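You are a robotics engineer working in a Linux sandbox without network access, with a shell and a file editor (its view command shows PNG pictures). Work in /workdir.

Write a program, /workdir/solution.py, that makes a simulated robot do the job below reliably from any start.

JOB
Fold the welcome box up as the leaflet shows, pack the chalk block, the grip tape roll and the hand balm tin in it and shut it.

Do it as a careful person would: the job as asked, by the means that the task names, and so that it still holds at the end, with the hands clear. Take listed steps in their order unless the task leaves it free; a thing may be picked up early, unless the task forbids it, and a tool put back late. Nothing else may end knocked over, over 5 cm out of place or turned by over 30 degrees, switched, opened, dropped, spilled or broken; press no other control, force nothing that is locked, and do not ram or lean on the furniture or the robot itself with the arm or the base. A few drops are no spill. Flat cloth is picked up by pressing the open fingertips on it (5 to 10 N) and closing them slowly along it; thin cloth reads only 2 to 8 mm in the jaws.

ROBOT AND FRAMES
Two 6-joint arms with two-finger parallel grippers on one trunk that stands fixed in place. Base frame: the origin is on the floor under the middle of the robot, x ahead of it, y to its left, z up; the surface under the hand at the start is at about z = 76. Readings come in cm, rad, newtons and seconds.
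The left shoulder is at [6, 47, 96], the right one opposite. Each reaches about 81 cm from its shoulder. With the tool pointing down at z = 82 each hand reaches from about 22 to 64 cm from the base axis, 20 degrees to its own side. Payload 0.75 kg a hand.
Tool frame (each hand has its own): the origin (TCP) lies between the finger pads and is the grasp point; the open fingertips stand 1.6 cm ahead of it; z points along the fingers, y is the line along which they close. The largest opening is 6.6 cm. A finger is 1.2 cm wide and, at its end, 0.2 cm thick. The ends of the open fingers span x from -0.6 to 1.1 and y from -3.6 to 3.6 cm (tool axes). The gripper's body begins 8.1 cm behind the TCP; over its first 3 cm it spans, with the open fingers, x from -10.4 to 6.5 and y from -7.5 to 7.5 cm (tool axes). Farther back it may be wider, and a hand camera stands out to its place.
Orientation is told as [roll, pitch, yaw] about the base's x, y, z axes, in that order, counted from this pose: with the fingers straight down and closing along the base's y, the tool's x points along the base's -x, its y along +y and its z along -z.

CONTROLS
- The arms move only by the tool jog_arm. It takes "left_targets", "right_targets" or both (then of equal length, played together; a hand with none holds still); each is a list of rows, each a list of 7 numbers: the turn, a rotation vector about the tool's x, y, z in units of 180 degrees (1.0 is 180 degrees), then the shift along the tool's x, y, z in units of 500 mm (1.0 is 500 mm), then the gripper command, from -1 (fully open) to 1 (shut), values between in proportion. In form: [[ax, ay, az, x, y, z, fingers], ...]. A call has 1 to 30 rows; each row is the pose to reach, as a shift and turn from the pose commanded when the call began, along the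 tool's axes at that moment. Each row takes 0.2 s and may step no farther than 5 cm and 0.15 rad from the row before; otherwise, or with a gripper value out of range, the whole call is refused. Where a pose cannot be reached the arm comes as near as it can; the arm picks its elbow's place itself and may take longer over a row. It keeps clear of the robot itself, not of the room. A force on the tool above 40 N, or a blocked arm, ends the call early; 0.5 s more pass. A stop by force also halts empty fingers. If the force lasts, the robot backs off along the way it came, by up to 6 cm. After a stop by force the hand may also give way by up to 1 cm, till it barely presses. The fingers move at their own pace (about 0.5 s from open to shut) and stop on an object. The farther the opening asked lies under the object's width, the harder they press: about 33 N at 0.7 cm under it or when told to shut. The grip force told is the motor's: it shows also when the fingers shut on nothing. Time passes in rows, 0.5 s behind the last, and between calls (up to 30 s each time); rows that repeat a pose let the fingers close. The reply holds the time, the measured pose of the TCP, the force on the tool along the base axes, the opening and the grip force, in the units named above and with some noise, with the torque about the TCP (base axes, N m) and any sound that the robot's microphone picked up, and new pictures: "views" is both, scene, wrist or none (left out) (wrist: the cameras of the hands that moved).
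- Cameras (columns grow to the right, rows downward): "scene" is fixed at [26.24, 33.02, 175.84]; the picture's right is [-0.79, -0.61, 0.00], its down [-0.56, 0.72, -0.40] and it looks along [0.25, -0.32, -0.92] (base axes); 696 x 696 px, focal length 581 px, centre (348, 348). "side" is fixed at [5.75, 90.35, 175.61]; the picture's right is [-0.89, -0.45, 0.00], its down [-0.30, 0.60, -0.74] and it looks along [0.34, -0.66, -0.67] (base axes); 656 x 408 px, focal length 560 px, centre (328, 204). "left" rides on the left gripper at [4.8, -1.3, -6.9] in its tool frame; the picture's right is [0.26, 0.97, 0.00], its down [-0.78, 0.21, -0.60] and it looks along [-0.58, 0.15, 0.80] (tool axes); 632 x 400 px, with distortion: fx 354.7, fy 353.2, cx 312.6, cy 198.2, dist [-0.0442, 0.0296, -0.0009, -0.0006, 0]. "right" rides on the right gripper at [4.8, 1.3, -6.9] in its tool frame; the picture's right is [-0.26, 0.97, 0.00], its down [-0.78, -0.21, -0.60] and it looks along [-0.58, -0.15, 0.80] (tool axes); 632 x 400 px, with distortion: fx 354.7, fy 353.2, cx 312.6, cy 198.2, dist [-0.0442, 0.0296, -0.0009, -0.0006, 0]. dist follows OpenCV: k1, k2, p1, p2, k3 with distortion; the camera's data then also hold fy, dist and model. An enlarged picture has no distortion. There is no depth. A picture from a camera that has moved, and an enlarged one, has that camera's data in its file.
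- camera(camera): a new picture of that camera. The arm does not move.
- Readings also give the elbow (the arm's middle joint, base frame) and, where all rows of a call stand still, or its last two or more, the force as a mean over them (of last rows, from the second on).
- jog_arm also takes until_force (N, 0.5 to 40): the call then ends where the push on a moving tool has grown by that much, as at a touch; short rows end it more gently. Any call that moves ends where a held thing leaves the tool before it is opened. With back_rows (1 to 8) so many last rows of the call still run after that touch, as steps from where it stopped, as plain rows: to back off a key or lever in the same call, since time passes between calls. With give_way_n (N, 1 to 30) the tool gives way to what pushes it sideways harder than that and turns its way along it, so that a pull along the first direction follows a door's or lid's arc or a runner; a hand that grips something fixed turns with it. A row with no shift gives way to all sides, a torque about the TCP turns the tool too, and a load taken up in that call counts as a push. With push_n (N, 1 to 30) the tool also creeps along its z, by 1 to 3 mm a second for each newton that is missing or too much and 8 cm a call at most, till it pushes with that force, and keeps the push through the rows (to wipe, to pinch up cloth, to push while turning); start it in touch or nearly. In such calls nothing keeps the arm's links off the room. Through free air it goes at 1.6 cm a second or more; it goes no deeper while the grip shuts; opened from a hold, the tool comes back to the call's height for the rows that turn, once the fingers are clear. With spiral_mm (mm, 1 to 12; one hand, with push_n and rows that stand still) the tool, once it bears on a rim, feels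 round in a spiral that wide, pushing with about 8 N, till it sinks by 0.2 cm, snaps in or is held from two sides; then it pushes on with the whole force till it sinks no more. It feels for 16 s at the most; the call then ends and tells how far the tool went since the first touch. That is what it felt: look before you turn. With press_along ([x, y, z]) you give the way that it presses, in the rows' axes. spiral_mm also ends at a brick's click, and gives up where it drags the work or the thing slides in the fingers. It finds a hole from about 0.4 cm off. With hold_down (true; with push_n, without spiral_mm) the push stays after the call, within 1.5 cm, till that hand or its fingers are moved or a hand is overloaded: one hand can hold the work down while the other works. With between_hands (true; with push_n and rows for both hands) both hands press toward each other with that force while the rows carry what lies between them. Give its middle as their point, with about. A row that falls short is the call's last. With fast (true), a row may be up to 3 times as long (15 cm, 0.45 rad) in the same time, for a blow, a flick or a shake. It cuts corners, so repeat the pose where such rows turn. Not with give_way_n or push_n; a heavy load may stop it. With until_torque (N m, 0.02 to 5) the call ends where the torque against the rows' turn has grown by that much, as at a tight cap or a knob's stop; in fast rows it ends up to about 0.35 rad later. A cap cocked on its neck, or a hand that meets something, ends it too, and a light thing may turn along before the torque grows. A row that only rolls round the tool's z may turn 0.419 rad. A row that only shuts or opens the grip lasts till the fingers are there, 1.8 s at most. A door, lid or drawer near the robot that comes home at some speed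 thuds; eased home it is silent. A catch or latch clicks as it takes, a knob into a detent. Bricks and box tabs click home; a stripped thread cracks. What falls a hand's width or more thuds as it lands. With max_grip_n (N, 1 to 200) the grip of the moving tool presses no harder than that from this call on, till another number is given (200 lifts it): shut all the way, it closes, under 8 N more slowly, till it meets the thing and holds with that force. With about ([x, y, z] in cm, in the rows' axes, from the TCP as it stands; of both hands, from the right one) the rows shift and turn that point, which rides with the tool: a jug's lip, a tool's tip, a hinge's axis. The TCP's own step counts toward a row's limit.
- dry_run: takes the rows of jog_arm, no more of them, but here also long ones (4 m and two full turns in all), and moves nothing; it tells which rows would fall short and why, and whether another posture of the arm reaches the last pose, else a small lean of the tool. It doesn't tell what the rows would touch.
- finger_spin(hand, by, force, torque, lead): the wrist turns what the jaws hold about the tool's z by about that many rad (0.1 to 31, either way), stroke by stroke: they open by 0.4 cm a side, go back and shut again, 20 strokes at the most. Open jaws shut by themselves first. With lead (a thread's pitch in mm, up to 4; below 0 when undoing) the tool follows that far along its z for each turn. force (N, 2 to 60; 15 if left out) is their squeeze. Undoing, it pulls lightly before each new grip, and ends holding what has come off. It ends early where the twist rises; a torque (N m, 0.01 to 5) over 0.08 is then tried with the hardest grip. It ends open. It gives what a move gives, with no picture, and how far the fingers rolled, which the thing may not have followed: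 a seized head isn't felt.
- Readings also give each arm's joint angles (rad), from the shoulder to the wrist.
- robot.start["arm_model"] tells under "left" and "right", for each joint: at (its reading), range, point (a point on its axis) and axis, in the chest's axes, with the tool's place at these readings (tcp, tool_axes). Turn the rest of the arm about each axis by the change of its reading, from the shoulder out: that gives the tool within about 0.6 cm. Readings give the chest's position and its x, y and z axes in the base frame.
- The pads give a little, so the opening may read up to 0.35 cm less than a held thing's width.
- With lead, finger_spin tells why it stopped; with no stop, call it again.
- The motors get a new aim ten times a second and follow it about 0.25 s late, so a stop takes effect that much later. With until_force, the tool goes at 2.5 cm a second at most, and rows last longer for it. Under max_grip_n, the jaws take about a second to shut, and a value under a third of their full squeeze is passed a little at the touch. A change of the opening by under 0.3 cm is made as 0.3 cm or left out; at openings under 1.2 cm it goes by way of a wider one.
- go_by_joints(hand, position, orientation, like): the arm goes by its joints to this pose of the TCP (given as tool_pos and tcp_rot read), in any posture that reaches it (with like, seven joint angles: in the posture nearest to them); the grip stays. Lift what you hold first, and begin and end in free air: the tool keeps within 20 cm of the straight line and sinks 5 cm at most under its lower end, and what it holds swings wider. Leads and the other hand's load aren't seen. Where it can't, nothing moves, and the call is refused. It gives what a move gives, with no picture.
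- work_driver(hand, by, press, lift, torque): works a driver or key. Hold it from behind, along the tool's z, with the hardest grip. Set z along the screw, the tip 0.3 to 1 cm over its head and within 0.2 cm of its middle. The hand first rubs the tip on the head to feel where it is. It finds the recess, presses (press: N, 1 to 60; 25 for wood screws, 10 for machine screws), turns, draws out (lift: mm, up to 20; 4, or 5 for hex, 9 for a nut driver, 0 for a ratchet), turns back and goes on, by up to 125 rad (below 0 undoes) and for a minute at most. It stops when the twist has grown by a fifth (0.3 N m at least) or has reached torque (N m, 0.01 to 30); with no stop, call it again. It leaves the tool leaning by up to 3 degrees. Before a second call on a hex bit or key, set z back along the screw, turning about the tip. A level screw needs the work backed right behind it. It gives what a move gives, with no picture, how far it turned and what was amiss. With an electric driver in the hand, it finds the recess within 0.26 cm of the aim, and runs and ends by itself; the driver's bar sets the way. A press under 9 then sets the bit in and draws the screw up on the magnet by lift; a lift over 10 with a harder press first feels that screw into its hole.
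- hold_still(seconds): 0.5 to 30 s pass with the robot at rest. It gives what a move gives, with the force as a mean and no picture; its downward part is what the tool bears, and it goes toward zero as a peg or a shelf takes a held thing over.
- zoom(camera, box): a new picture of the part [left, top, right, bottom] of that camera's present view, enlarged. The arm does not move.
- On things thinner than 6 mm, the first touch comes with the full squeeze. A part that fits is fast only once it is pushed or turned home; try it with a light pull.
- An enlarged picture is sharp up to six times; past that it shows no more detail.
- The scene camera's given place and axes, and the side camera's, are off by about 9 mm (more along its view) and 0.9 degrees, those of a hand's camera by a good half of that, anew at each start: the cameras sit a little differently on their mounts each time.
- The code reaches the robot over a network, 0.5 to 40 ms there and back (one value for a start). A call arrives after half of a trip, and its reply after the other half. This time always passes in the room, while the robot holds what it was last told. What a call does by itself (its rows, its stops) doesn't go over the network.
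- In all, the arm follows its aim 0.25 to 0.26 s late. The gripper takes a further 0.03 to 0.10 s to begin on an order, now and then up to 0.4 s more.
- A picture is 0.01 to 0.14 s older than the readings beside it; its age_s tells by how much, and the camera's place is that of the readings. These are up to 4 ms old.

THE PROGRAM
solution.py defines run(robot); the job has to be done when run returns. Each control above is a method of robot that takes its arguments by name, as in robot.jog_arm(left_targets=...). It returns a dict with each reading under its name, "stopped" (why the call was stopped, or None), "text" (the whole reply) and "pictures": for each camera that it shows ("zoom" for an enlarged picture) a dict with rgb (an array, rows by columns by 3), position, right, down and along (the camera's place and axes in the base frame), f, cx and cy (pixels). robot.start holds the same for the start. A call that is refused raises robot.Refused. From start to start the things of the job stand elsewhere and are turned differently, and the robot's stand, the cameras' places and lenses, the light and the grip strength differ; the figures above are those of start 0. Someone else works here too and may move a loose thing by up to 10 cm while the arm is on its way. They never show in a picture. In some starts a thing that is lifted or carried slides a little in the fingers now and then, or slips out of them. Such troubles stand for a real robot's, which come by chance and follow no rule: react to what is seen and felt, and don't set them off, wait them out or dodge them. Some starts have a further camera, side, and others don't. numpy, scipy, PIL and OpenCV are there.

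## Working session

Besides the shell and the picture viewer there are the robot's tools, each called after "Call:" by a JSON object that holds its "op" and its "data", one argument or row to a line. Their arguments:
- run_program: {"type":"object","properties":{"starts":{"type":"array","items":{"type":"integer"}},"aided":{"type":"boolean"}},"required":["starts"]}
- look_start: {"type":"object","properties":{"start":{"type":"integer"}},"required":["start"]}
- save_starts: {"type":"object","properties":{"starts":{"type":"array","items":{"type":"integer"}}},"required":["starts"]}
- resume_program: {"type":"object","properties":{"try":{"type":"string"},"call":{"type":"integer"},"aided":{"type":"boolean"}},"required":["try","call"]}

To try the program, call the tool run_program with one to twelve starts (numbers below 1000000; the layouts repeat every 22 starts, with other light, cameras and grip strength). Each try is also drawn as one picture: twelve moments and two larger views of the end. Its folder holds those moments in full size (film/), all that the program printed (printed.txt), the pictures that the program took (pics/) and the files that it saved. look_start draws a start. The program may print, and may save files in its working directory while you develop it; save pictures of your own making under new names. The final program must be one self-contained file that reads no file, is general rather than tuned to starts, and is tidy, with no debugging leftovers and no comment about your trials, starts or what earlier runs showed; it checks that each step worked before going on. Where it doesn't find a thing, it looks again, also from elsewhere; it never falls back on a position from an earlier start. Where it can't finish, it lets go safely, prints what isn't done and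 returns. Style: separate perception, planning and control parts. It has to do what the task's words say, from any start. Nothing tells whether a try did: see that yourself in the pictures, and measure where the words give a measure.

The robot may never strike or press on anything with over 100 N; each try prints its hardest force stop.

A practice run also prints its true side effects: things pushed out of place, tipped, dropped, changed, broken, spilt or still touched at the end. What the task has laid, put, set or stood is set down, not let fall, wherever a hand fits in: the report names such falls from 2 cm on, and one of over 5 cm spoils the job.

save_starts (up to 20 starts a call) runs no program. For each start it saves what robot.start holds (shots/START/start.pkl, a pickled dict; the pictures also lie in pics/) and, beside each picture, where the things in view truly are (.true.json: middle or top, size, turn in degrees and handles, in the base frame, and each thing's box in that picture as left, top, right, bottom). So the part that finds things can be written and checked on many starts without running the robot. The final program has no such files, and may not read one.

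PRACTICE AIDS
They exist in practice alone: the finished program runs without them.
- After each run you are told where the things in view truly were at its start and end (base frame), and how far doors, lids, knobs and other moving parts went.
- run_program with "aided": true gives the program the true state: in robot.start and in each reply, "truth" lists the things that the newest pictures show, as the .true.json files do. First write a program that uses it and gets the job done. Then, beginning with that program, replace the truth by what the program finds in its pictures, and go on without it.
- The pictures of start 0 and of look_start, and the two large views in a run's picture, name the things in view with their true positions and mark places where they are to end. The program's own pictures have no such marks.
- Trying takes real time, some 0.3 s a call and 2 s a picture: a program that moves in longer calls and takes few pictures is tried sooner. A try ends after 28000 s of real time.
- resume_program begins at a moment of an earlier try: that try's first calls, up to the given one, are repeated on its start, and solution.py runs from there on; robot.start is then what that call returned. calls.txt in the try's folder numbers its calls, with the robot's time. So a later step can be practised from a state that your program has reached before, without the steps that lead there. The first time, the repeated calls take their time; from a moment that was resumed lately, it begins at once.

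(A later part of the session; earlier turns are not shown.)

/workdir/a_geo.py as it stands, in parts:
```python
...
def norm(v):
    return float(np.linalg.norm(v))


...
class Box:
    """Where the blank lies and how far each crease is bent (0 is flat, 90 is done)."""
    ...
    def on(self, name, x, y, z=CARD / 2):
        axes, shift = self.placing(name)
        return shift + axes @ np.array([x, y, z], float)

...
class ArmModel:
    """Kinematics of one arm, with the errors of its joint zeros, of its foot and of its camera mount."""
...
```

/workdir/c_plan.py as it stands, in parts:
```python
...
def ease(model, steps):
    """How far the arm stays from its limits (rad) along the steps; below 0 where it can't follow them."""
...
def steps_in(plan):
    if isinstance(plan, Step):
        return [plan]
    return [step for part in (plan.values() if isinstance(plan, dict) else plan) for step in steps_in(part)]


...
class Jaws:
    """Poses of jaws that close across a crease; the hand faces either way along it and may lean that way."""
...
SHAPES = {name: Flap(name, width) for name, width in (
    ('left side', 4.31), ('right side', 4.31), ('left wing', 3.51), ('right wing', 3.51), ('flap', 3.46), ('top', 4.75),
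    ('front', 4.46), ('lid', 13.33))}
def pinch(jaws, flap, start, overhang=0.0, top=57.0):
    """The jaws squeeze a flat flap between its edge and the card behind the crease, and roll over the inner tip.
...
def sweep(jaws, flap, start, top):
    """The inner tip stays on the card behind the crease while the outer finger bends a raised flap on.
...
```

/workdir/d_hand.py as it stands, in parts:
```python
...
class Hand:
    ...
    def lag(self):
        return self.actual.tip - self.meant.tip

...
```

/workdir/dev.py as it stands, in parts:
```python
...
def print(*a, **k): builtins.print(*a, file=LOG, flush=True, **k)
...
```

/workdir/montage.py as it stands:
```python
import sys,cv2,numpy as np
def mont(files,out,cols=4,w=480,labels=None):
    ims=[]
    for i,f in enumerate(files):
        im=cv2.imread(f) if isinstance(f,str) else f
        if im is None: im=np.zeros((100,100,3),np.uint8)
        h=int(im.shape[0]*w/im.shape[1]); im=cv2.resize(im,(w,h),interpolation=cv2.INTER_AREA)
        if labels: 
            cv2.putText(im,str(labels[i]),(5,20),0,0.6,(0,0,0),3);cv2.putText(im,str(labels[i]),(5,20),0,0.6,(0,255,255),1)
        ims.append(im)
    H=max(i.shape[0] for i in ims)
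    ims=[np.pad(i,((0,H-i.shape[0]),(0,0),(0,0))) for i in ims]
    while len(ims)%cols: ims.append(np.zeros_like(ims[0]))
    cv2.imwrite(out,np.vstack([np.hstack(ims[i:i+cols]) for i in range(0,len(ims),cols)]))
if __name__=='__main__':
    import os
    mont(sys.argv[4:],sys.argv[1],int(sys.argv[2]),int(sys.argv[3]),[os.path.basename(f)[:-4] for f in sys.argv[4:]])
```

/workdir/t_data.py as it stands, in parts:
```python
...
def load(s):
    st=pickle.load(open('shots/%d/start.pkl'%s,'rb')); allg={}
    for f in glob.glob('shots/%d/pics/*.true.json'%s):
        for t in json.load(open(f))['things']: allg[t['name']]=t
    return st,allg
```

```bash
cd /workdir && awk '/^50[0-9] /{f=1} f' runs/069_start11/log.txt | grep -v ' lag ' | sed 's/ front=89 top=88 inner=92 / /; s/ls=9[01] //g; s/rs=9[01] //g; s/[lr]fe=9[01] //g; s/[lr]s=89 //g; s/inner=[0-9]* //' | cut -c1-190 | head -75
```

```text
502 note bent to 57 [47.9, 24.3, 76.2] -11.0 0 flap=60 rw=90 lw=90 rbe=72 lbe=69 ls=89
507 t1278 see left ok [107 107] [ 47.3  24.3 -11.1] flap=23 lbe=70 lw=91 rbe=73 rw=90 | true [47.9, 24.1] -11.0  lw=90 flap=21 rw=90 lbe=69 rbe=72 top=86
509 t1283 see left ok [161 169] [ 47.2  24.3 -11.2] flap=21 lbe=70 lw=91 rbe=73 rw=90 | true [47.9, 24.1] -11.0  flap=21 lw=90 rw=90 lbe=69 rbe=72 rs=89
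515 note bent to 112 [47.9, 24.1, 76.2] -11.0 0 flap=111 rw=90 lw=90 rbe=72 lbe=69 top=86
520 t1305 see left ok [98 98] [ 47.3  24.1 -11.4] flap=59 lbe=70 lw=91 rbe=73 rw=90 | true [47.9, 23.8] -11.0  lw=90 flap=58 lbe=69 rw=90 rbe=72 top=86
== STAGE raise_back 520 t1305
528 t1324 see left ok [189 195] [43.  25.9 -5.6] flap=59 lbe=70 lw=91 rbe=73 rw=90 | true [43.5, 25.7] -5.0  lbe=69 top=86 front=89 rbe=72 lw=90
534 note bent to 150 [43.5, 25.6, 76.1] -6.0 0 lbe=136 top=86 front=89 rbe=72 lw=90 rs=89
540 t1352 see left ok [347 356] [42.5 25.3 -7.8] flap=57 lbe=81 lw=90 rbe=73 rw=92 | true [43.1, 25.1] -7.0  lbe=81 lw=90 top=86 front=89 rbe=72 rs=89
546 note bent to 150 [43.1, 25.2, 76.1] -9.0 0 lbe=143 top=86 front=89 rbe=72 lw=90 rfe=90
552 t1379 see left ok [328 337] [ 41.9  24.7 -10. ] flap=56 lbe=86 lw=90 rbe=73 rw=91 | true [42.5, 24.5] -10.0  lbe=85 lw=90 top=86 front=89 rbe=72 rs=89
558 note bent to 150 [43.2, 23.7, 76.1] -4.0 0 rbe=146 top=86 front=89 lbe=85 rw=90 ls=89
564 t1406 see left ok [136 141] [42.7 23.7 -4.3] flap=56 lbe=86 lw=90 rbe=88 rw=91 | true [43.3, 23.5] -4.0  rbe=87 lbe=85 top=86 rw=90 front=89 ls=89
572 t1424 see left ok [192 197] [ 41.   19.9 -11.5] flap=56 lbe=86 lw=90 rbe=87 rw=91 | true [41.6, 19.8] -11.0  lbe=85 top=86 front=89 rbe=87 lw=90
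582 note raised [41.6, 19.8, 76.2] -11.0 0 top=87 flap=42 front=91 lw=90 lid=17 rw=90 rbe=90
585 note creased [41.6, 19.8, 76.1] -10.0 0 top=87 flap=44 front=90 lw=90 lid=51 rbe=87 rw=90
593 t1487 see left ok [248 268] [ 41.1  20.  -10.2] back=47 lid=25 flap=46 lbe=86 lw=91 rbe=87 rw=88 | true [41.6, 19.9] -10.0  flap=46 lw=90 lid=24 rw=90 lbe=86 back=48 top=87 rbe=87 inner=
== STAGE pack_all 593 t1487
596 sight scene chalk [ 33.27 -15.02  76.9 ] -2 box [ -1.44 -35.89] | true [34.0, -15.2, 78.3] -2.0 
596 sight scene grip  [ 42.13 -15.8   76.9 ] 0 box [  7.41 -35.09] | true [42.9, -16.1, 78.1] -6.0 
596 sight scene hand  [ 50.97 -16.85  76.9 ] 0 box [ 16.3  -34.55] | true [51.9, -17.1, 78.1] -6.0 
599 sight right chalk [ 33.28 -15.01  76.9 ] -2 box [ -1.44 -35.88] | true [34.0, -15.2, 78.3] -2.0 
602 note taken [41.6, 19.9, 76.1] -10.0 0 front=89 top=87 lbe=86
605 note laid [41.6, 19.9, 76.1] -10.0 0 front=89 top=87 lbe=86 rbe=87 back=48
613 sight left chalk [32.7  -0.06 76.  ] 30 box [ -4.67 -21.28] | true [33.3, -0.4, 77.4] 31.0 
616 note taken [41.6, 19.9, 76.1] -10.0 0 front=89 top=87 lbe=86 rbe=87
622 note laid [41.7, 19.8, 76.1] -10.0 0 back=48 rbe=87 lbe=86 top=87 front=89 lid=24 lfe=90
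627 t1554 see left ok [182 190] [ 41.1  20.1 -10.2] back=46 lid=25 flap=46 lbe=86 lw=91 rbe=87 rw=88 | true [41.6, 19.9] -10.0  flap=46 lw=90 lid=24 rw=90 top=87 lbe=86 front=89 back=47
628 sight left chalk [41.49 22.97 76.3 ] 80 box [-0.11  2.94] | true [42.1, 22.8, 77.7] 80.0 
633 sight right grip  [ 42.29 -16.    76.9 ] 0 box [  7.58 -35.27] | true [42.9, -16.1, 78.1] -6.0 
636 note taken [41.6, 19.9, 76.1] -10.0 0 front=89 top=87 rbe=87
639 note laid [41.6, 19.9, 76.1] -10.0 0 front=89 top=87 lbe=86 rbe=87 back=47
647 sight left grip  [32.42 -0.34 76.  ] 0 box [ -4.9  -21.62] | true [33.0, -0.5, 77.2] -16.0 
650 note taken [41.6, 19.9, 76.1] -10.0 0 front=89 top=87 lbe=86 rbe=87
653 note laid [41.6, 19.9, 76.1] -10.0 0 top=87 front=89 rbe=87 back=47 lbe=86 rw=90
658 t1616 see left ok [192 204] [ 41.1  20.1 -10.3] back=46 lid=25 flap=46 lbe=86 lw=91 rbe=87 rw=88 | true [41.6, 19.9] -10.0  flap=46 lw=90 lid=24 rw=90 top=87 lbe=86 front=89 back=47
659 sight left grip  [45.16 18.1  76.3 ] 0 box [ 4.39 -1.24] | true [45.7, 17.9, 77.5] 33.0 
664 sight right hand  [ 51.27 -16.88  76.9 ] 0 box [ 16.69 -34.56] | true [51.9, -17.1, 78.1] -6.0 
667 note taken [41.6, 19.9, 76.1] -10.0 0 front=89 top=87 rbe=87 ls=89
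670 note laid [41.6, 19.9, 76.1] -10.0 0 front=89 top=87 lbe=86 rbe=87 back=47
678 sight left hand  [32.62 -0.29 76.  ] 0 box [ -4.64 -21.58] | true [33.2, -0.5, 77.2] -10.0 
681 note taken [41.6, 19.9, 76.1] -10.0 0 front=89 top=87 lbe=86 rbe=87
685 note laid [41.6, 19.9, 76.1] -10.0 0 top=87 front=89 lbe=86 back=47 rbe=87 lw=90
690 t1678 see left ok [185 189] [ 41.1  20.1 -10.3] back=46 lid=25 flap=46 lbe=86 lw=91 rbe=87 rw=88 | true [41.6, 19.9] -10.0  flap=46 lw=90 lid=24 rw=90 top=87 lbe=86 front=89 back=47
691 sight left hand  [36.1  19.94 76.3 ] 0 box [-4.86 -1.05] | true [36.7, 19.7, 77.5] 37.0 
== STAGE shut 691 t1678
698 note lid 62 [41.6, 20.0, 76.1] -10.0 0 top=87 front=89 back=91 lid=66 flap=46 rbe=90 lbe=90 rw=90
701 note flap in [41.6, 20.4, 76.3] -10.0 1 flap=80 back=85 top=87 lid=77 front=89 rbe=89 lbe=89 rw=89
704 note lowered [41.8, 20.9, 76.1] -10.0 0 flap=72 back=86 top=87 lid=80 front=89 rbe=89 lbe=89 rw=89
707 note lowered [41.8, 21.0, 76.1] -10.0 0 flap=70 top=87 back=86 lid=81 front=89 rbe=89 lbe=89 rw=88
710 note lowered [41.9, 21.0, 76.1] -11.0 0 flap=69 top=87 back=86 lid=82 front=89 rbe=89 lbe=89 rw=88
713 note off [41.7, 20.2, 76.1] -11.0 0 back=91 lid=83 flap=51 top=87 front=89 rbe=90 lbe=90 rw=88
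717 note pressed [41.7, 20.1, 76.1] -11.0 0 top=87 flap=5 back=90 lid=88 front=89 rbe=90 lbe=90 rw=88
725 t1753 see left FAIL [150 204] [ 41.1  20.1 -10.3] back=88? lid=92? flap=46 lbe=86 lw=91 rbe=87 rw=88 | true [41.7, 20.1] -11.0  flap=25 lw=89 lid=53 rw=88 top=90 lbe=86 front=89 back=52
727 t1758 see left ok [126 145] [ 41.1  20.3 -11. ] back=55 lid=51 flap=46 lbe=86 lw=91 rbe=87 rw=88 | true [41.7, 20.1] -11.0  flap=25 lid=53 lw=89 rw=88 back=52 lbe=86 top=90 rbe=87 inner=
735 note lid 62 [41.7, 20.2, 76.1] -10.0 0 top=90 front=89 back=88 lid=70 flap=25 rbe=89 lbe=89 rw=88
738 note flap in [41.6, 20.3, 76.1] -11.0 0 flap=28 back=86 top=90 lid=81 rbe=89 front=89 lbe=89 rw=88
741 note lowered [41.8, 20.5, 76.1] -11.0 0 flap=28 back=86 top=90 lid=85 front=89 rbe=89 lbe=89 rw=88
744 note lowered [41.8, 20.5, 76.2] -12.0 0 flap=28 top=90 back=87 lid=89 front=89 rbe=89 lbe=89 rw=88
747 note lowered [41.9, 20.5, 76.1] -12.0 0 top=90 flap=22 back=87 lid=90 front=89 rbe=89 lbe=89 rw=88
750 note off [41.8, 20.3, 76.1] -12.0 0 back=91 lid=87 flap=23 top=90 front=89 rbe=90 lbe=90 rw=88
755 note pressed [41.8, 20.3, 76.1] -12.0 0 top=90 flap=2 back=90 lid=89 front=89 rbe=90 lbe=90 rw=88
763 t1837 see left FAIL [138 200] [ 41.1  20.3 -11. ] back=88? lid=92? flap=46? lbe=86 lw=91? rbe=87 rw=88? | true [41.8, 20.3] -12.0  flap=23 lw=88 lid=54 rw=88 top=90 lbe=86 front=89 back=
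765 t1842 see left ok [129 146] [ 41.3  20.4 -11.7] back=55 lid=52 flap=45? lbe=86 lw=90? rbe=87 rw=88? | true [41.8, 20.3] -12.0  flap=23 lid=54 lw=88 rw=88 back=53 lbe=86 top=90 rbe=87 inn
773 note lid 62 [41.8, 20.4, 76.1] -11.0 0 top=90 front=89 back=87 lid=71 flap=23 rbe=89 lbe=89 rw=88
776 note flap in [41.7, 20.5, 76.1] -12.0 0 flap=32 back=86 top=90 lid=82 front=89 rbe=89 lbe=89 rw=88
779 note lowered [41.8, 20.6, 76.1] -13.0 0 flap=32 back=86 top=90 lid=86 front=89 rbe=89 lbe=89 rw=88
782 note lowered [41.9, 20.6, 76.1] -13.0 0 flap=32 top=90 back=87 lid=88 front=89 rbe=89 lbe=89 rw=88
785 note lowered [41.9, 20.6, 76.2] -13.0 0 top=90 flap=15 back=87 front=89 lid=91 lbe=89 rbe=89 lw=88
788 note off [41.9, 20.3, 76.1] -12.0 0 back=90 lid=87 flap=22 top=90 front=89 rbe=90 lbe=90 rw=88
793 note pressed [41.9, 20.3, 76.1] -13.0 0 top=91 back=89 lid=89 front=89 rbe=90 lbe=90 rw=88
801 t1921 see left FAIL [136 202] [ 41.3  20.4 -11.7] back=88? lid=92? flap=45? lbe=86? lw=90? rbe=87? rw=88? | true [41.9, 20.3] -12.0  flap=23 lw=88 lid=55 rw=88 top=91 lbe=86 front=89 bac
803 t1926 see left ok [149 165] [ 41.4  20.5 -12.7] back=55 lid=52 flap=45? lbe=86? lw=90? rbe=87? rw=88? | true [41.9, 20.3] -12.0  flap=23 lid=55 lw=88 rw=88 back=53 lbe=86 top=91 rbe=87 i
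811 note lid 62 [42.0, 20.4, 76.1] -12.0 0 top=91 front=89 back=86 lid=71 flap=23 rbe=89 lbe=89 rw=88
814 note flap in [41.9, 20.5, 76.1] -12.0 0 flap=29 back=86 top=91 lid=82 front=89 rbe=89 lbe=89 rw=88
```

```bash
cd /workdir && for r in 069_start11 069_start7 068_start0; do echo $r; awk '/STAGE shut|resume off/{f=1} f' runs/$r/log.txt | sed 's/ front=89 top=88 inner=92 / /; s/[lr]s=[0-9]* \?//g; s/[lr][fb]e=[0-9]* \?//g; s/inner=[0-9]* \?//; s/[lr]w=[0-9]* \?//g; s/top=[0-9]* \?//; s/front=[0-9]* \?//' | cut -c1-120 | head -27; done
```

```text
069_start11
== STAGE shut 691 t1678
   695 r lag [-0.03  0.   -0.03] F [-8.1, -11.3, 6.9] w 3.97 gf 0.2
   696 l lag [-0.16  0.17  0.01] F [3.9, 1.3, 4.5] w 6.21 gf 0.1
   697 l lag [-0.06  0.3  -0.53] F [0.8, 4.1, 7.1] w 6.19 gf 0.1
698 note lid 62 [41.6, 20.0, 76.1] -10.0 0 back=91 lid=66 flap=46 
   699 r lag [-0.11 -0.27 -0.18] F [-11.3, -15.0, 0.9] w 3.97 gf 0.1
   700 r lag [0.13 0.02 0.79] F [-11.6, -23.0, 7.3] w 3.97 gf 0.0
701 note flap in [41.6, 20.4, 76.3] -10.0 1 flap=80 back=85 lid=77 
   702 r lag [0.21 0.2  1.14] F [2.2, -6.2, 9.6] w 3.97 gf 0.0
   703 l lag [ 0.1   0.92 -0.75] F [-1.1, 8.8, -5.6] w 6.3 gf 1.9
704 note lowered [41.8, 20.9, 76.1] -10.0 0 flap=72 back=86 lid=80 
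   705 r lag [0.24 0.29 1.26] F [1.2, -5.1, 9.2] w 3.97 gf 0.1
   706 l lag [ 0.21  1.07 -0.43] F [-1.7, 9.6, -3.2] w 6.22 gf 0.7
707 note lowered [41.8, 21.0, 76.1] -10.0 0 flap=70 back=86 lid=81 
   708 r lag [0.3  0.5  1.92] F [4.8, -0.9, 11.8] w 3.97 gf 0.1
   709 l lag [0.31 1.23 0.09] F [-6.8, 15.2, 4.4] w 6.1 gf 0.1
710 note lowered [41.9, 21.0, 76.1] -11.0 0 flap=69 back=86 lid=82 
   711 r lag [0.02 0.14 0.2 ] F [10.0, 15.6, -7.8] w 3.97 gf 0.1
   712 l lag [0.16 0.11 0.19] F [-4.0, 4.5, 1.5] w 6.19 gf 0.1
713 note off [41.7, 20.2, 76.1] -11.0 0 back=91 lid=83 flap=51 
   714 r lag [0.15 0.15 0.8 ] F [-9.8, -13.7, 9.2] w 3.97 gf 0.0
   715 r lag [0.23 0.37 1.37] F [-8.0, -10.6, 12.8] w 3.97 gf 0.1
   716 r lag [0.38 0.53 1.62] F [-3.9, -4.6, 11.8] w 3.97 gf 0.1
717 note pressed [41.7, 20.1, 76.1] -11.0 0 flap=5 back=90 lid=88 
   719 l lag [ 0.11  0.07 -0.01] F [1.3, -1.0, -8.8] w 6.59 gf 0.0
   720 l lag [ 0.07  0.02 -0.23] F [0.0, -0.8, -8.2] w 6.59 gf 0.0
   721 r lag [-0.08  0.08  0.16] F [9.9, 15.1, -4.2] w 3.97 gf 0.0
069_start7
== STAGE shut 824 t2091
   828 r lag [-0.13 -0.07  0.02] F [-9.9, -15.4, 6.9] w 3.94 gf 0.0
   829 l lag [-0.06  0.12  0.02] F [2.5, 0.8, 3.5] w 6.21 gf 0.1
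   830 l lag [-0.07  0.51 -0.47] F [-3.6, 4.3, 6.4] w 6.18 gf 0.1
831 note lid 62 [40.9, 19.9, 76.1] -10.0 0 back=91 lid=63 flap=44 
   832 r lag [-0.19 -0.14  0.12] F [-12.8, -17.6, 0.9] w 3.94 gf 0.1
   833 r lag [-0.1   0.04  0.13] F [-12.1, -25.2, 5.5] w 3.94 gf 0.1
834 note flap in [41.0, 20.1, 76.1] -10.0 0 flap=106 back=84 lid=74 
   835 r lag [-0.15  0.23  0.42] F [3.2, 1.4, 4.6] w 3.94 gf 0.0
   836 l lag [ 0.23  0.53 -0.3 ] F [-0.9, 5.2, -4.2] w 6.18 gf 0.1
837 note lowered [41.3, 20.2, 76.1] -10.0 0 flap=109 back=85 lid=75 
   838 r lag [-0.26  0.29  0.62] F [2.9, 3.4, 3.9] w 3.94 gf 0.1
   839 l lag [ 0.29  0.46 -0.23] F [0.2, 4.5, -4.3] w 6.18 gf 0.1
840 note lowered [41.3, 20.2, 76.1] -10.0 0 flap=111 back=85 lid=78 
   841 r lag [-0.19  0.26  0.64] F [3.4, 2.9, 4.9] w 3.94 gf 0.1
   842 l lag [ 0.38  0.48 -0.11] F [-1.9, 6.4, -2.1] w 6.18 gf 0.1
843 note lowered [41.3, 20.2, 76.1] -10.0 0 flap=112 back=86 lid=82 
   844 r lag [-0.01 -0.    0.31] F [10.4, 15.8, -7.9] w 3.94 gf 0.1
   845 l lag [ 0.3   0.17 -0.1 ] F [-7.6, 4.8, 1.9] w 6.18 gf 0.0
846 note off [41.3, 19.9, 76.1] -11.0 0 back=87 lid=88 flap=90 
   847 r lag [-0.23 -0.03 -0.34] F [-12.1, -17.4, 7.3] w 3.94 gf 0.1
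848 note pressed [41.3, 19.9, 76.1] -11.0 0 flap=85 back=87 lid=94 
   850 l lag [ 0.2  -0.11  0.14] F [5.2, -4.1, -8.0] w 6.59 gf 0.1
   851 l lag [ 0.02  0.2  -0.11] F [0.3, -1.0, -8.2] w 6.59 gf 0.2
   852 r lag [ 0.08 -0.01  0.22] F [11.7, 17.5, -4.5] w 3.94 gf 0.0
856 t2164 see left ok [148 162] [ 41.6  19.9 -11. ] back=88 lid=100? flap=45 | true [41.3, 19.9] -11.0  lid=95 flap=84 b
858 t2169 see left ok [180 184] [ 41.6  19.9 -11. ] back=88 lid=100? flap=45 | true [41.3, 19.9] -11.0  lid=95 back=87 f
068_start0
resume off [0.1  0.03 0.  ] 1 {}
   706 r lag [-0.05 -0.13  0.04] F [-10.9, -13.9, 2.8] w 4.03 gf 0.1
   707 l lag [-0.02  0.09 -0.04] F [2.3, 1.6, 4.6] w 6.19 gf 0.0
   708 l lag [ 0.06  0.61 -0.45] F [-1.5, 3.8, 5.5] w 6.19 gf 0.1
709 note lid 62 [41.6, 14.9, 76.1] -18.0 0 back=91 lid=63 flap=52 
   710 r lag [-0.06 -0.21 -0.08] F [-11.0, -16.7, -0.8] w 4.03 gf 0.1
   711 r lag [-0.01  0.12  0.65] F [-15.4, -24.4, 4.8] w 4.03 gf 0.1
712 note flap in [41.8, 15.6, 76.2] -18.0 0 flap=89 back=85 lid=76 
   713 r lag [0.02 0.19 0.39] F [-0.9, -3.9, 5.0] w 4.03 gf 0.0
   714 l lag [ 0.15  0.64 -0.51] F [0.0, 4.5, -6.0] w 6.19 gf 0.4
715 note lowered [41.9, 15.7, 76.1] -18.0 0 flap=100 back=85 lid=77 
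   716 r lag [0.01 0.31 0.54] F [3.1, 1.2, 5.8] w 4.03 gf 0.0
   717 l lag [ 0.34  0.66 -0.37] F [1.4, 4.9, -4.8] w 6.19 gf 0.2
718 note lowered [42.0, 15.7, 76.1] -18.0 0 flap=105 back=85 lid=78 
   719 r lag [0.01 0.35 0.63] F [2.4, 2.3, 5.2] w 4.03 gf 0.1
   720 l lag [ 0.36  0.6  -0.3 ] F [2.3, 3.6, -4.6] w 6.19 gf 0.1
721 note lowered [42.1, 15.6, 76.1] -18.0 0 flap=105 back=86 lid=81 
   722 r lag [0.04 0.   0.22] F [11.3, 15.1, -6.1] w 4.03 gf 0.0
   723 l lag [ 0.16  0.29 -0.23] F [2.0, 1.8, -3.8] w 6.19 gf 0.1
724 note off [41.9, 15.3, 76.1] -18.0 0 back=88 lid=86 flap=92 
   725 r lag [-0.09 -0.09 -0.17] F [4.3, 4.9, 6.2] w 4.03 gf 0.0
726 note pressed [41.9, 15.2, 76.1] -18.0 0 flap=85 back=87 lid=94 
   728 l lag [0.21 0.07 0.18] F [0.0, -0.8, -7.0] w 6.59 gf 0.1
   729 l lag [0.04 0.03 0.03] F [0.7, -0.3, -7.1] w 6.59 gf 0.1
   730 r lag [-0.04  0.01  0.26] F [9.9, 15.5, -1.6] w 4.03 gf 0.0
734 t1694 see left ok [132 132] [ 42.7  15.1 -18. ] back=87 lid=92 flap=55 | true [41.9, 15.2] -18.0  lid=95 top=88 inne
735 over  lid=95 flap=82 back=87 
```

```bash
cd /workdir && ls runs/069_start11/k69* runs/069_start11/k70* runs/069_start11/k71* runs/069_start7/k83* runs/069_start7/k84*; python3 montage.py v/m.png 3 520 runs/069_start11/k698.jpg runs/069_start11/k701.jpg runs/069_start11/k704.jpg runs/069_start11/k710.jpg runs/069_start11/k713.jpg runs/069_start11/k717.jpg
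```

```text
runs/069_start11/k690.jpg
runs/069_start11/k698.jpg
runs/069_start11/k701.jpg
runs/069_start11/k704.jpg
runs/069_start11/k707.jpg
runs/069_start11/k710.jpg
runs/069_start11/k713.jpg
runs/069_start11/k717.jpg
runs/069_start7/k831.jpg
runs/069_start7/k834.jpg
runs/069_start7/k837.jpg
runs/069_start7/k840.jpg
runs/069_start7/k843.jpg
runs/069_start7/k846.jpg
runs/069_start7/k848.jpg
```

View /workdir/v/m.png

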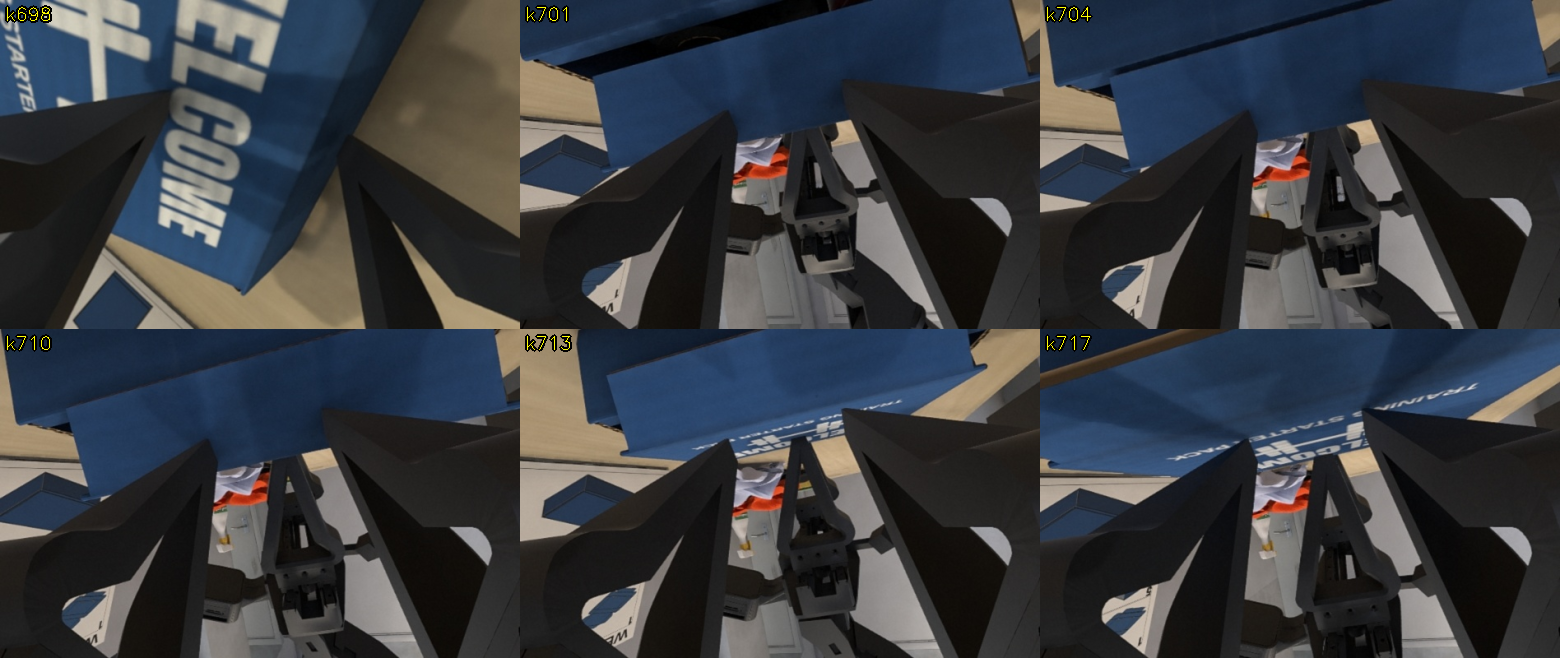

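```bash
cd /workdir
python3 - <<'EOF'
import json,glob
import numpy as np
for n in range(22):
    T={}
    for f in glob.glob('shots/%d/pics/*.true.json'%n):
        j=json.load(open(f)); j=j if isinstance(j,list) else j.get('things',j)
        for t in j: T[t['name']]=t
    if n==0:
        for k,t in T.items():
            if 'welcome box ' not in k: print(k,{a:b for a,b in t.items() if a not in('name','box_px','handles','in_picture')})
    g=[T[k]['centre'] for k in ('chalk block','grip tape roll','hand balm tin') if k in T]
    print(n,[np.round(x[:2]).astype(int).tolist() for x in g],[(k[:10],np.round(t.get('centre',t.get('top'))).astype(int).tolist(),t.get('yaw')) for k,t in T.items() if not k.startswith(('welcome','chalk','grip','hand'))])
EOF
```

```text
welcome box {'centre': [43.4, 12.1, 76.1], 'size': [17.3, 14.3, 0.3], 'yaw': -54.0, 'tilt': 0, 'foot_top_z': [76.0, 76.3], 'box': [191, 65, 368, 207]}
chalk block {'centre': [54.4, -19.2, 78.3], 'size': [5.0, 4.0, 2.8], 'yaw': 165.0, 'tilt': 0, 'foot_top_z': [76.9, 79.7], 'box': [16, 176, 35, 187]}
grip tape roll {'centre': [45.9, -16.3, 78.1], 'size': [4.5, 4.6, 2.5], 'yaw': 161.0, 'tilt': 0, 'foot_top_z': [76.9, 79.4]}
hand balm tin {'centre': [37.3, -13.4, 78.1], 'size': [4.7, 4.7, 2.4], 'yaw': 161.0, 'tilt': 0, 'foot_top_z': [76.9, 79.3], 'box': [11, 11, 77, 66]}
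goods board {'centre': [45.9, -16.3, 76.4], 'size': [27.0, 9.0, 0.9], 'yaw': 161.0, 'tilt': 0, 'foot_top_z': [76.0, 76.9], 'box': [-5, -8, 113, 73]}
table box left latch {'centre': [58.7, -32.7, 87.9], 'moves': 'turns', 'axis': [-1.0, -0.02, 0.0], 'pivot': [58.7, -33.4, 89.8], 'now': 148.0, 'shut_open': [0.0, 150.0]}
0 [[54, -19], [46, -16], [37, -13]] [('goods boar', [46, -16, 76], 161.0), ('table box ', [59, -33, 88], None)]
1 [[35, -14], [44, -16], [52, -17]] [('goods boar', [44, -16, 76], -10.0), ('table box ', [64, -28, 88], None)]
2 [[35, -9], [44, -8], [53, -6]] [('goods boar', [44, -8, 76], 11.0)]
3 [[37, -4], [45, -1], [54, 2]] [('goods boar', [45, -1, 76], 21.0), ('table box ', [59, -13, 88], None)]
4 [[58, -18], [49, -14], [41, -10]] [('goods boar', [49, -14, 76], 155.0), ('table box ', [64, -28, 88], None)]
5 [[48, -8], [38, -9], [30, -9]] [('goods boar', [38, -9, 76], -178.0)]
6 [[28, -11], [37, -13], [46, -16]] [('goods boar', [37, -13, 76], -14.0), ('table box ', [59, -28, 88], None)]
7 [[37, -2], [36, -11], [35, -20]] [('goods boar', [36, -11, 76], -96.0)]
8 [[32, -5], [41, -6], [50, -7]] [('goods boar', [41, -6, 76], -8.0), ('table box ', [59, -18, 88], None)]
9 [[40, 9], [40, 0], [40, -9]] [('goods boar', [40, 0, 76], -91.0), ('table box ', [69, -13, 88], None)]
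10 [[31, -4], [34, -12], [38, -21]] [('goods boar', [34, -12, 76], -70.0), ('table box ', [59, -23, 88], None)]
11 [[34, -15], [43, -16], [52, -17]] [('goods boar', [43, -16, 76], -6.0), ('table box ', [59, -33, 88], None)]
12 [[35, 2], [36, -6], [38, -15]] [('goods boar', [36, -6, 76], -82.0)]
13 [[27, -17], [29, -8], [31, 1]] [('goods boar', [29, -8, 76], 78.0), ('table box ', [59, -23, 88], None)]
14 [[32, -16], [41, -15], [50, -14]] [('goods boar', [41, -15, 76], 5.0), ('table box ', [59, -33, 88], None)]
15 [[42, -17], [48, -11], [55, -5]] [('goods boar', [48, -11, 76], 45.0), ('table box ', [64, -28, 88], None)]
16 [[55, -6], [47, -9], [38, -11]] [('kitchen sc', [49, -76, 78], None), ('kitchen sc', [58, -71, 77], -90.0), ('teal t-shi', [35, -54, 79], None)]
17 [[50, -14], [41, -13], [32, -12]] [('goods boar', [41, -13, 76], 173.0)]
18 [[51, -10], [42, -12], [33, -14]] [('goods boar', [42, -12, 76], -168.0), ('table box ', [59, -23, 88], None)]
19 [[32, -7], [40, -6], [49, -5]] [('goods boar', [40, -6, 76], 8.0), ('table box ', [59, -18, 88], None)]
20 [[59, -14], [50, -16], [42, -18]] [('goods boar', [50, -16, 76], -166.0)]
21 [[47, -8], [38, -12], [30, -15]] [('goods boar', [38, -12, 76], -158.0), ('table box ', [59, -23, 88], None)]
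```

```bash
cd /workdir && python3 montage.py v/m.png 4 400 $(for n in 0 3 7 9 11 14 19 20; do ls shots/$n/pics/*scene.png | head -1; done)
```

```text
(no output)
```

View /workdir/v/m.png

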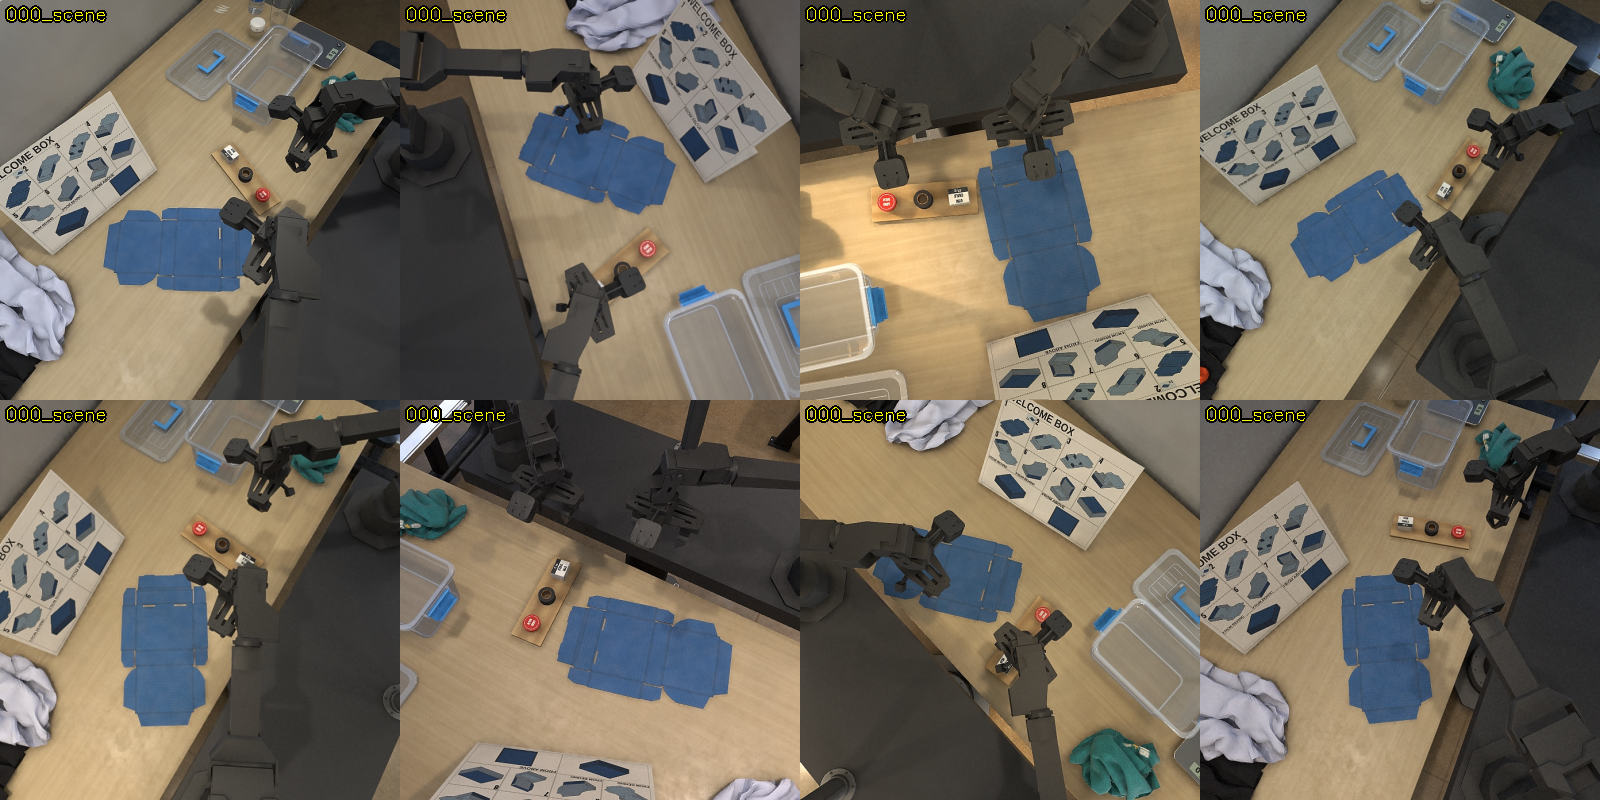

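```bash
cd /workdir && ls runs/069_start3 | grep -v '^[kos][0-9]' | head; grep -n FAIL runs/069_start{3,7}/log.txt | cut -c1-200; cat > t_reach.py <<'EOF'
import pickle,glob,json
exec(''.join(open(f).read() for f in ('a_geo.py','b_see.py','c_plan.py')))
np.set_printoptions(precision=2, suppress=True, linewidth=200)
M=ArmModel('left',pickle.load(open('shots/0/start.pkl','rb')))
S={0:(43,12,-54),1:(51,19,-27),2:(50,23,0),3:(45,36,-129),4:(50,19,-17),5:(42,18,-91),6:(41,14,-57),7:(42,17,-89),8:(44,22,-78),9:(57,30,-22),10:(47,18,-27),11:(45,15,33),12:(49,25,-34),13:(50,17,-2),14:(43,10,15),15:(48,21,-19),16:(43,14,-8),17:(44,16,-34),18:(44,18,-51),19:(41,21,33),20:(51,20,30),21:(43,25,-89)}
def table(box,name):
    return ' '.join('%3d:%.2f/%.2f'%(lean,max(ease(M,steps_in(pinch(Jaws(box,name,f,lean),SHAPES[name],0))) for f in (1,-1)),max(ease(M,steps_in(sweep(Jaws(box,name,f,lean),SHAPES[name],26,146))) for f in (1,-1))) for lean in (0,-12,12,-24,24))
if __name__=='__main__':
    for p in ((42,26,-3),(40,25,3),(43,28,-3),(42,22,-12),(42,24,-20),(42,30,10)): print('rw',p,table(Box(*p),'right wing'))
    for p in ((45,26,-8),(43,24,-3)): print('lw',p,table(Box(*p),'left wing'))
    for p in ((44,25,-5),(48,24,-11)): print('flap',p,table(Box(*p),'flap'))
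    for p in ((41,30,0),(45,30,0),(48,30,0)): print('rs',p,table(Box(*p),'right side'))
    for p in ((41,30,0),(37,30,0),(48,30,0)): print('ls',p,table(Box(*p),'left side'))
    for n,p in S.items():
        b=Box(*p); print(n,'r%.0f'%norm((b.origin-M.shoulder)[:2]),*[name[0]+' '+table(b,name)[:42] for name in ('left side','right side')])
EOF
python3 t_reach.py
```

```text
calls.txt
film
film.png
log.pkl
log.txt
pics
printed.txt
solution.py
runs/069_start3/log.txt:175:232 t569 see left FAIL [ 32 157] [38.  37.5 -2.2] front=20? top=95? ls=77 lfe=69 lbe=71 rs=74 rfe=66 rbe=76 | true [38.2, 38.3] -3.0  lfe=74 top=82 front=45 ls=76 rfe=72 lb
runs/069_start7/log.txt:105:141 t360 see left FAIL [ 20 170] [41.  30.1 -0.5] ls=83 rs=81 | true [37.8, 35.4] 32.0  lfe=38 ls=83 rs=80
runs/069_start7/log.txt:106:143 t365 see left FAIL [ 11 119] [41.  30.1 -0.5] ls=83 rs=81 | true [37.8, 35.4] 32.0  ls=83 lfe=38 rs=80
runs/069_start7/log.txt:107:146 t373 see left FAIL [ 30 306] [41.  30.1 -0.5] ls=83 rs=81 | true [37.8, 35.4] 32.0  lfe=38 ls=83 rs=80
rw (42, 26, -3)   0:-0.02/-0.04 -12:0.19/-0.07  12:0.20/0.19 -24:0.04/-0.10  24:0.47/0.46
rw (40, 25, 3)   0:-0.00/-0.01 -12:-0.08/-0.14  12:0.27/0.26 -24:-0.02/-0.05  24:0.53/0.53
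rw (43, 28, -3)   0:0.01/-0.01 -12:0.23/-0.00  12:0.23/0.22 -24:0.08/-0.05  24:0.46/0.49
rw (42, 22, -12)   0:0.06/-0.01 -12:0.25/-0.01  12:0.25/0.22 -24:0.18/-0.05  24:0.41/0.44
rw (42, 24, -20)   0:0.15/0.06 -12:0.34/-0.05  12:0.34/0.34 -24:0.30/-0.04  24:0.34/0.33
rw (42, 30, 10)   0:-0.01/-0.02 -12:-0.10/-0.00  12:0.25/0.25 -24:-0.04/-0.06  24:0.52/0.52
lw (45, 26, -8)   0:0.42/0.36 -12:0.51/0.37  12:0.51/0.37 -24:0.56/0.36  24:0.56/0.36
lw (43, 24, -3)   0:0.35/0.45 -12:0.44/0.45  12:0.45/0.45 -24:0.55/0.44  24:0.61/0.44
flap (44, 25, -5)   0:0.66/0.58 -12:0.36/0.35  12:0.59/0.48 -24:0.03/0.03  24:0.45/0.35
flap (48, 24, -11)   0:0.55/0.47 -12:0.48/0.48  12:0.41/0.35 -24:0.15/0.14  24:0.24/0.19
rs (41, 30, 0)   0:0.19/0.18 -12:-0.05/-0.06  12:0.43/0.46 -24:-0.02/-0.03  24:0.34/0.39
rs (45, 30, 0)   0:0.18/0.18 -12:-0.01/-0.05  12:0.30/0.36 -24:-0.01/-0.04  24:0.20/0.27
rs (48, 30, 0)   0:0.18/0.18 -12:-0.00/-0.06  12:0.17/0.26 -24:0.01/-0.01  24:0.20/0.20
ls (41, 30, 0)   0:0.39/0.48 -12:0.48/0.51  12:0.55/0.50 -24:0.33/0.44  24:0.48/0.44
ls (37, 30, 0)   0:0.34/0.42 -12:0.38/0.52  12:0.57/0.58 -24:0.27/0.36  24:0.56/0.52
ls (48, 30, 0)   0:0.43/0.38 -12:0.39/0.42  12:0.38/0.42 -24:0.42/0.44  24:0.42/0.44
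0 r51 l   0:0.23/0.17 -12:0.26/0.20  12:0.26/0.20  r   0:-1.00/-1.00 -12:-1.00/-0.02  12:-1.00/
1 r53 l   0:0.13/0.05 -12:0.14/0.07  12:0.14/0.07  r   0:-1.00/-1.00 -12:-1.00/-1.00  12:-1.00/
2 r50 l   0:0.29/0.23 -12:0.34/0.29  12:0.35/0.30  r   0:-1.00/0.11 -12:0.04/0.01  12:0.03/-0.4
3 r41 l   0:0.57/0.59 -12:0.29/0.28  12:0.46/0.49  r   0:0.60/0.57 -12:0.30/0.32  12:0.51/0.47 
4 r52 l   0:0.18/0.11 -12:0.22/0.16  12:0.23/0.17  r   0:-1.00/-1.00 -12:-1.00/-1.00  12:-1.00/
5 r46 l   0:0.44/0.40 -12:0.36/0.42  12:0.34/0.41  r   0:0.34/0.39 -12:0.25/0.25  12:0.19/0.25 
6 r48 l   0:0.34/0.29 -12:0.36/0.31  12:0.37/0.31  r   0:0.07/0.08 -12:0.04/-0.07  12:0.04/0.12
7 r47 l   0:0.42/0.38 -12:0.36/0.44  12:0.35/0.43  r   0:0.30/0.35 -12:0.23/0.22  12:0.14/0.22 
8 r45 l   0:0.45/0.41 -12:0.33/0.42  12:0.36/0.41  r   0:0.33/0.38 -12:0.16/0.15  12:0.20/0.27 
9 r54 l   0:0.08/-0.01 -12:0.09/0.01  12:0.10/0.01 r   0:-1.00/-1.00 -12:-1.00/-1.00  12:-1.00/
10 r50 l   0:0.26/0.20 -12:0.28/0.22  12:0.28/0.22  r   0:-1.00/-0.00 -12:-1.00/0.06  12:-1.00/0
11 r50 l   0:0.36/0.32 -12:0.47/0.44  12:0.20/0.16  r   0:0.30/0.33 -12:0.43/0.46  12:0.08/0.11 
12 r48 l   0:0.33/0.27 -12:0.34/0.28  12:0.34/0.29  r   0:0.04/-0.00 -12:0.06/-0.04  12:0.06/0.1
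13 r53 l   0:0.16/0.09 -12:0.24/0.19  12:0.25/0.20  r   0:-1.00/-1.00 -12:-1.00/0.03  12:-1.00/0
14 r52 l   0:0.26/0.23 -12:0.38/0.34  12:0.27/0.35  r   0:0.09/0.17 -12:0.27/0.32  12:-0.05/-0.0
15 r49 l   0:0.29/0.24 -12:0.32/0.26  12:0.32/0.27  r   0:-1.00/0.08 -12:-0.01/0.01  12:0.00/0.0
16 r50 l   0:0.31/0.26 -12:0.38/0.33  12:0.38/0.34  r   0:0.06/0.17 -12:0.08/0.07  12:0.07/-0.12
17 r49 l   0:0.30/0.24 -12:0.31/0.25  12:0.31/0.25  r   0:-1.00/-0.02 -12:-0.16/0.03  12:-0.14/0
18 r48 l   0:0.35/0.30 -12:0.37/0.32  12:0.38/0.32  r   0:0.10/0.08 -12:0.04/-0.08  12:0.04/0.14
19 r44 l   0:0.54/0.50 -12:0.37/0.38  12:0.43/0.39  r   0:0.50/0.53 -12:0.36/0.36  12:0.38/0.41 
20 r52 l   0:0.25/0.23 -12:0.38/0.34  12:0.24/0.35  r   0:0.09/0.17 -12:0.27/0.32  12:-0.07/-0.0
21 r43 l   0:0.53/0.49 -12:0.31/0.36  12:0.43/0.40  r   0:0.47/0.51 -12:0.26/0.26  12:0.35/0.39 
```

```bash
cd /workdir && sed -n 96,112p runs/069_start7/log.txt | cut -c1-170; sed -n 166,178p runs/069_start3/log.txt | cut -c1-200; cat > t2.py <<'EOF'
from t_reach import *
for p in ((42,22,-10),(44,22,-5),(46,22,0),(46,24,5),(48,26,10),(44,20,0),(42,20,-5),(40,22,25),(44,26,25),(44,22,-10),(45,24,-10),(40,20,-15)):
    b=Box(*p); print('rw',p,b.on('right wing',11.7,22.7)[:2].round(0),table(b,'right wing'))
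EOF
python3 t2.py
```

```text
130 t338 see left ok [145 148] [41.  30.1 -0.5] ls=83 rs=81 | true [40.6, 29.7] -1.0  ls=83 rs=81
   132 l lag [0.   0.1  0.01] F [0.9, 0.1, 5.7] w 6.59 gf 0.0
   133 l lag [ 0.02  0.1  -0.09] F [-9.8, 9.2, 21.0] w 6.59 gf 0.1
   134 l lag [-0.12  0.12 -0.03] F [3.3, -2.8, 0.5] w 4.93 gf 1.2
   135 l lag [-0.1  -0.16 -0.06] F [9.9, -9.6, 1.8] w 2.59 gf 2.7
136 note bent to 145 [37.6, 35.2, 76.2] 32.0 0 lfe=74 ls=85 rs=80
   137 l lag [ 0.03  0.28 -0.06] F [-8.8, 7.6, 8.9] w 6.11 gf 1.1
   138 l lag [ 0.14 -0.07  0.01] F [1.2, -0.4, -8.7] w 6.56 gf 0.1
   139 l lag [-0.03  0.01  0.07] F [-1.6, -0.6, -7.8] w 6.56 gf 0.1
141 t360 see left FAIL [ 20 170] [41.  30.1 -0.5] ls=83 rs=81 | true [37.8, 35.4] 32.0  lfe=38 ls=83 rs=80
143 t365 see left FAIL [ 11 119] [41.  30.1 -0.5] ls=83 rs=81 | true [37.8, 35.4] 32.0  ls=83 lfe=38 rs=80
146 t373 see left FAIL [ 30 306] [41.  30.1 -0.5] ls=83 rs=81 | true [37.8, 35.4] 32.0  lfe=38 ls=83 rs=80
149 t377 see scene ok [304 323] [38.1 35.6 32. ] ls=83 lfe=39 rs=81 | true [37.8, 35.4] 32.0  
152 t385 see left ok [188 199] [38.1 35.6 31.9] ls=83 lfe=39 rs=81 | true [37.8, 35.4] 32.0  ls=83 lfe=38 rs=80
   154 l lag [-0.1  -0.02 -0.05] F [1.7, -0.2, 4.7] w 6.56 gf 0.1
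   155 l lag [-0.11 -0.02 -0.07] F [-9.2, 3.9, 22.0] w 6.59 gf 1.0
   156 l lag [ 0.    0.02 -0.08] F [8.2, -5.3, 6.8] w 4.8 gf 0.0
   221 l lag [-0.24  0.11 -0.01] F [6.6, -5.0, 16.7] w 5.72 gf 5.0
   222 l lag [-0.21  0.06 -0.22] F [-2.8, -0.6, 31.3] w 4.44 gf 1.5
   223 l lag [-0.21  0.07 -0.21] F [-1.2, -0.7, 29.3] w 4.44 gf 1.4
224 note bent to 80 [38.3, 37.0, 76.1] -3.0 0 front=80 top=76 rfe=104 lfe=102 rs=74 ls=76 rbe=75 lbe=71
  >> 226 stopped in row 1 (left hand): the held thing left the tool; the commanded pose is now the measured one
   226 l lag [0. 0. 0.] F [-2.8, 1.5, 4.8] w 4.4 gf 0.3
   227 l lag [-0.1  -0.05 -0.14] F [9.0, -2.0, -7.2] w 5.2 gf 0.1
   228 l lag [-0.12  0.06 -0.18] F [-2.5, -1.0, -8.3] w 5.2 gf 0.1
   229 l lag [-0.05  0.1  -0.23] F [-2.2, -0.1, -8.5] w 5.2 gf 0.0
232 t569 see left FAIL [ 32 157] [38.  37.5 -2.2] front=20? top=95? ls=77 lfe=69 lbe=71 rs=74 rfe=66 rbe=76 | true [38.2, 38.3] -3.0  lfe=74 top=82 front=45 ls=76 rfe=72 lbe=71 rs=75 rbe=75
234 t574 see left ok [169 175] [37.8 38.8 -2.5] front=41 top=86 ls=77 lfe=70 lbe=71 rs=74 rfe=67 rbe=76 | true [38.2, 38.3] -3.0  top=82 lfe=74 ls=76 front=45 rfe=72 lbe=71 rs=75 rbe=75
237 t582 see left ok [246 247] [37.9 38.7 -2.4] front=46 top=82 ls=76 lfe=71 lbe=72 rs=75 rfe=67 rbe=76 | true [38.2, 38.3] -3.0  top=82 front=45 lfe=74 rfe=72 ls=76 rs=75 lbe=71 rbe=75
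== STAGE roll_over 237 t582
rw (42, 22, -10) [57. 42.]   0:0.04/-0.03 -12:0.22/-0.06  12:0.23/0.19 -24:0.15/-0.08  24:0.42/0.46
rw (44, 22, -5) [58. 44.]   0:0.05/-0.02 -12:0.25/-0.03  12:0.26/0.23 -24:0.17/-0.06  24:0.42/0.45
rw (46, 22, 0) [58. 45.]   0:0.08/0.00 -12:0.29/-0.03  12:0.31/0.28 -24:0.18/-0.05  24:0.38/0.42
rw (46, 24, 5) [56. 48.]   0:0.06/0.02 -12:0.18/-0.14  12:0.32/0.30 -24:0.09/-0.03  24:0.42/0.47
rw (48, 26, 10) [56. 50.]   0:0.09/0.05 -12:0.16/-0.00  12:0.35/0.33 -24:0.09/-0.03  24:0.41/0.45
rw (44, 20, 0) [56. 43.]   0:0.08/0.03 -12:0.18/-0.12  12:0.33/0.31 -24:0.10/-0.02  24:0.41/0.46
rw (42, 20, -5) [56. 42.]   0:0.04/-0.01 -12:0.21/-0.14  12:0.28/0.26 -24:0.10/-0.03  24:0.43/0.48
rw (40, 22, 25) [41. 48.]   0:0.23/0.23 -12:-0.03/-0.01  12:0.51/0.50 -24:-0.01/-0.05  24:0.67/0.70
rw (44, 26, 25) [45. 52.]   0:0.19/0.18 -12:-0.03/-0.03  12:0.47/0.46 -24:-0.00/-0.05  24:0.60/0.64
rw (44, 22, -10) [59. 42.]   0:0.08/-0.04 -12:0.24/-0.09  12:0.25/0.20 -24:0.23/-0.00  24:0.36/0.42
rw (45, 24, -10) [60. 44.]   0:0.10/-0.01 -12:0.28/-0.04  12:0.29/0.23 -24:0.27/-0.06  24:0.35/0.41
rw (40, 20, -15) [57. 39.]   0:0.04/-0.03 -12:0.24/-0.05  12:0.24/0.21 -24:0.15/-0.07  24:0.43/0.46
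```

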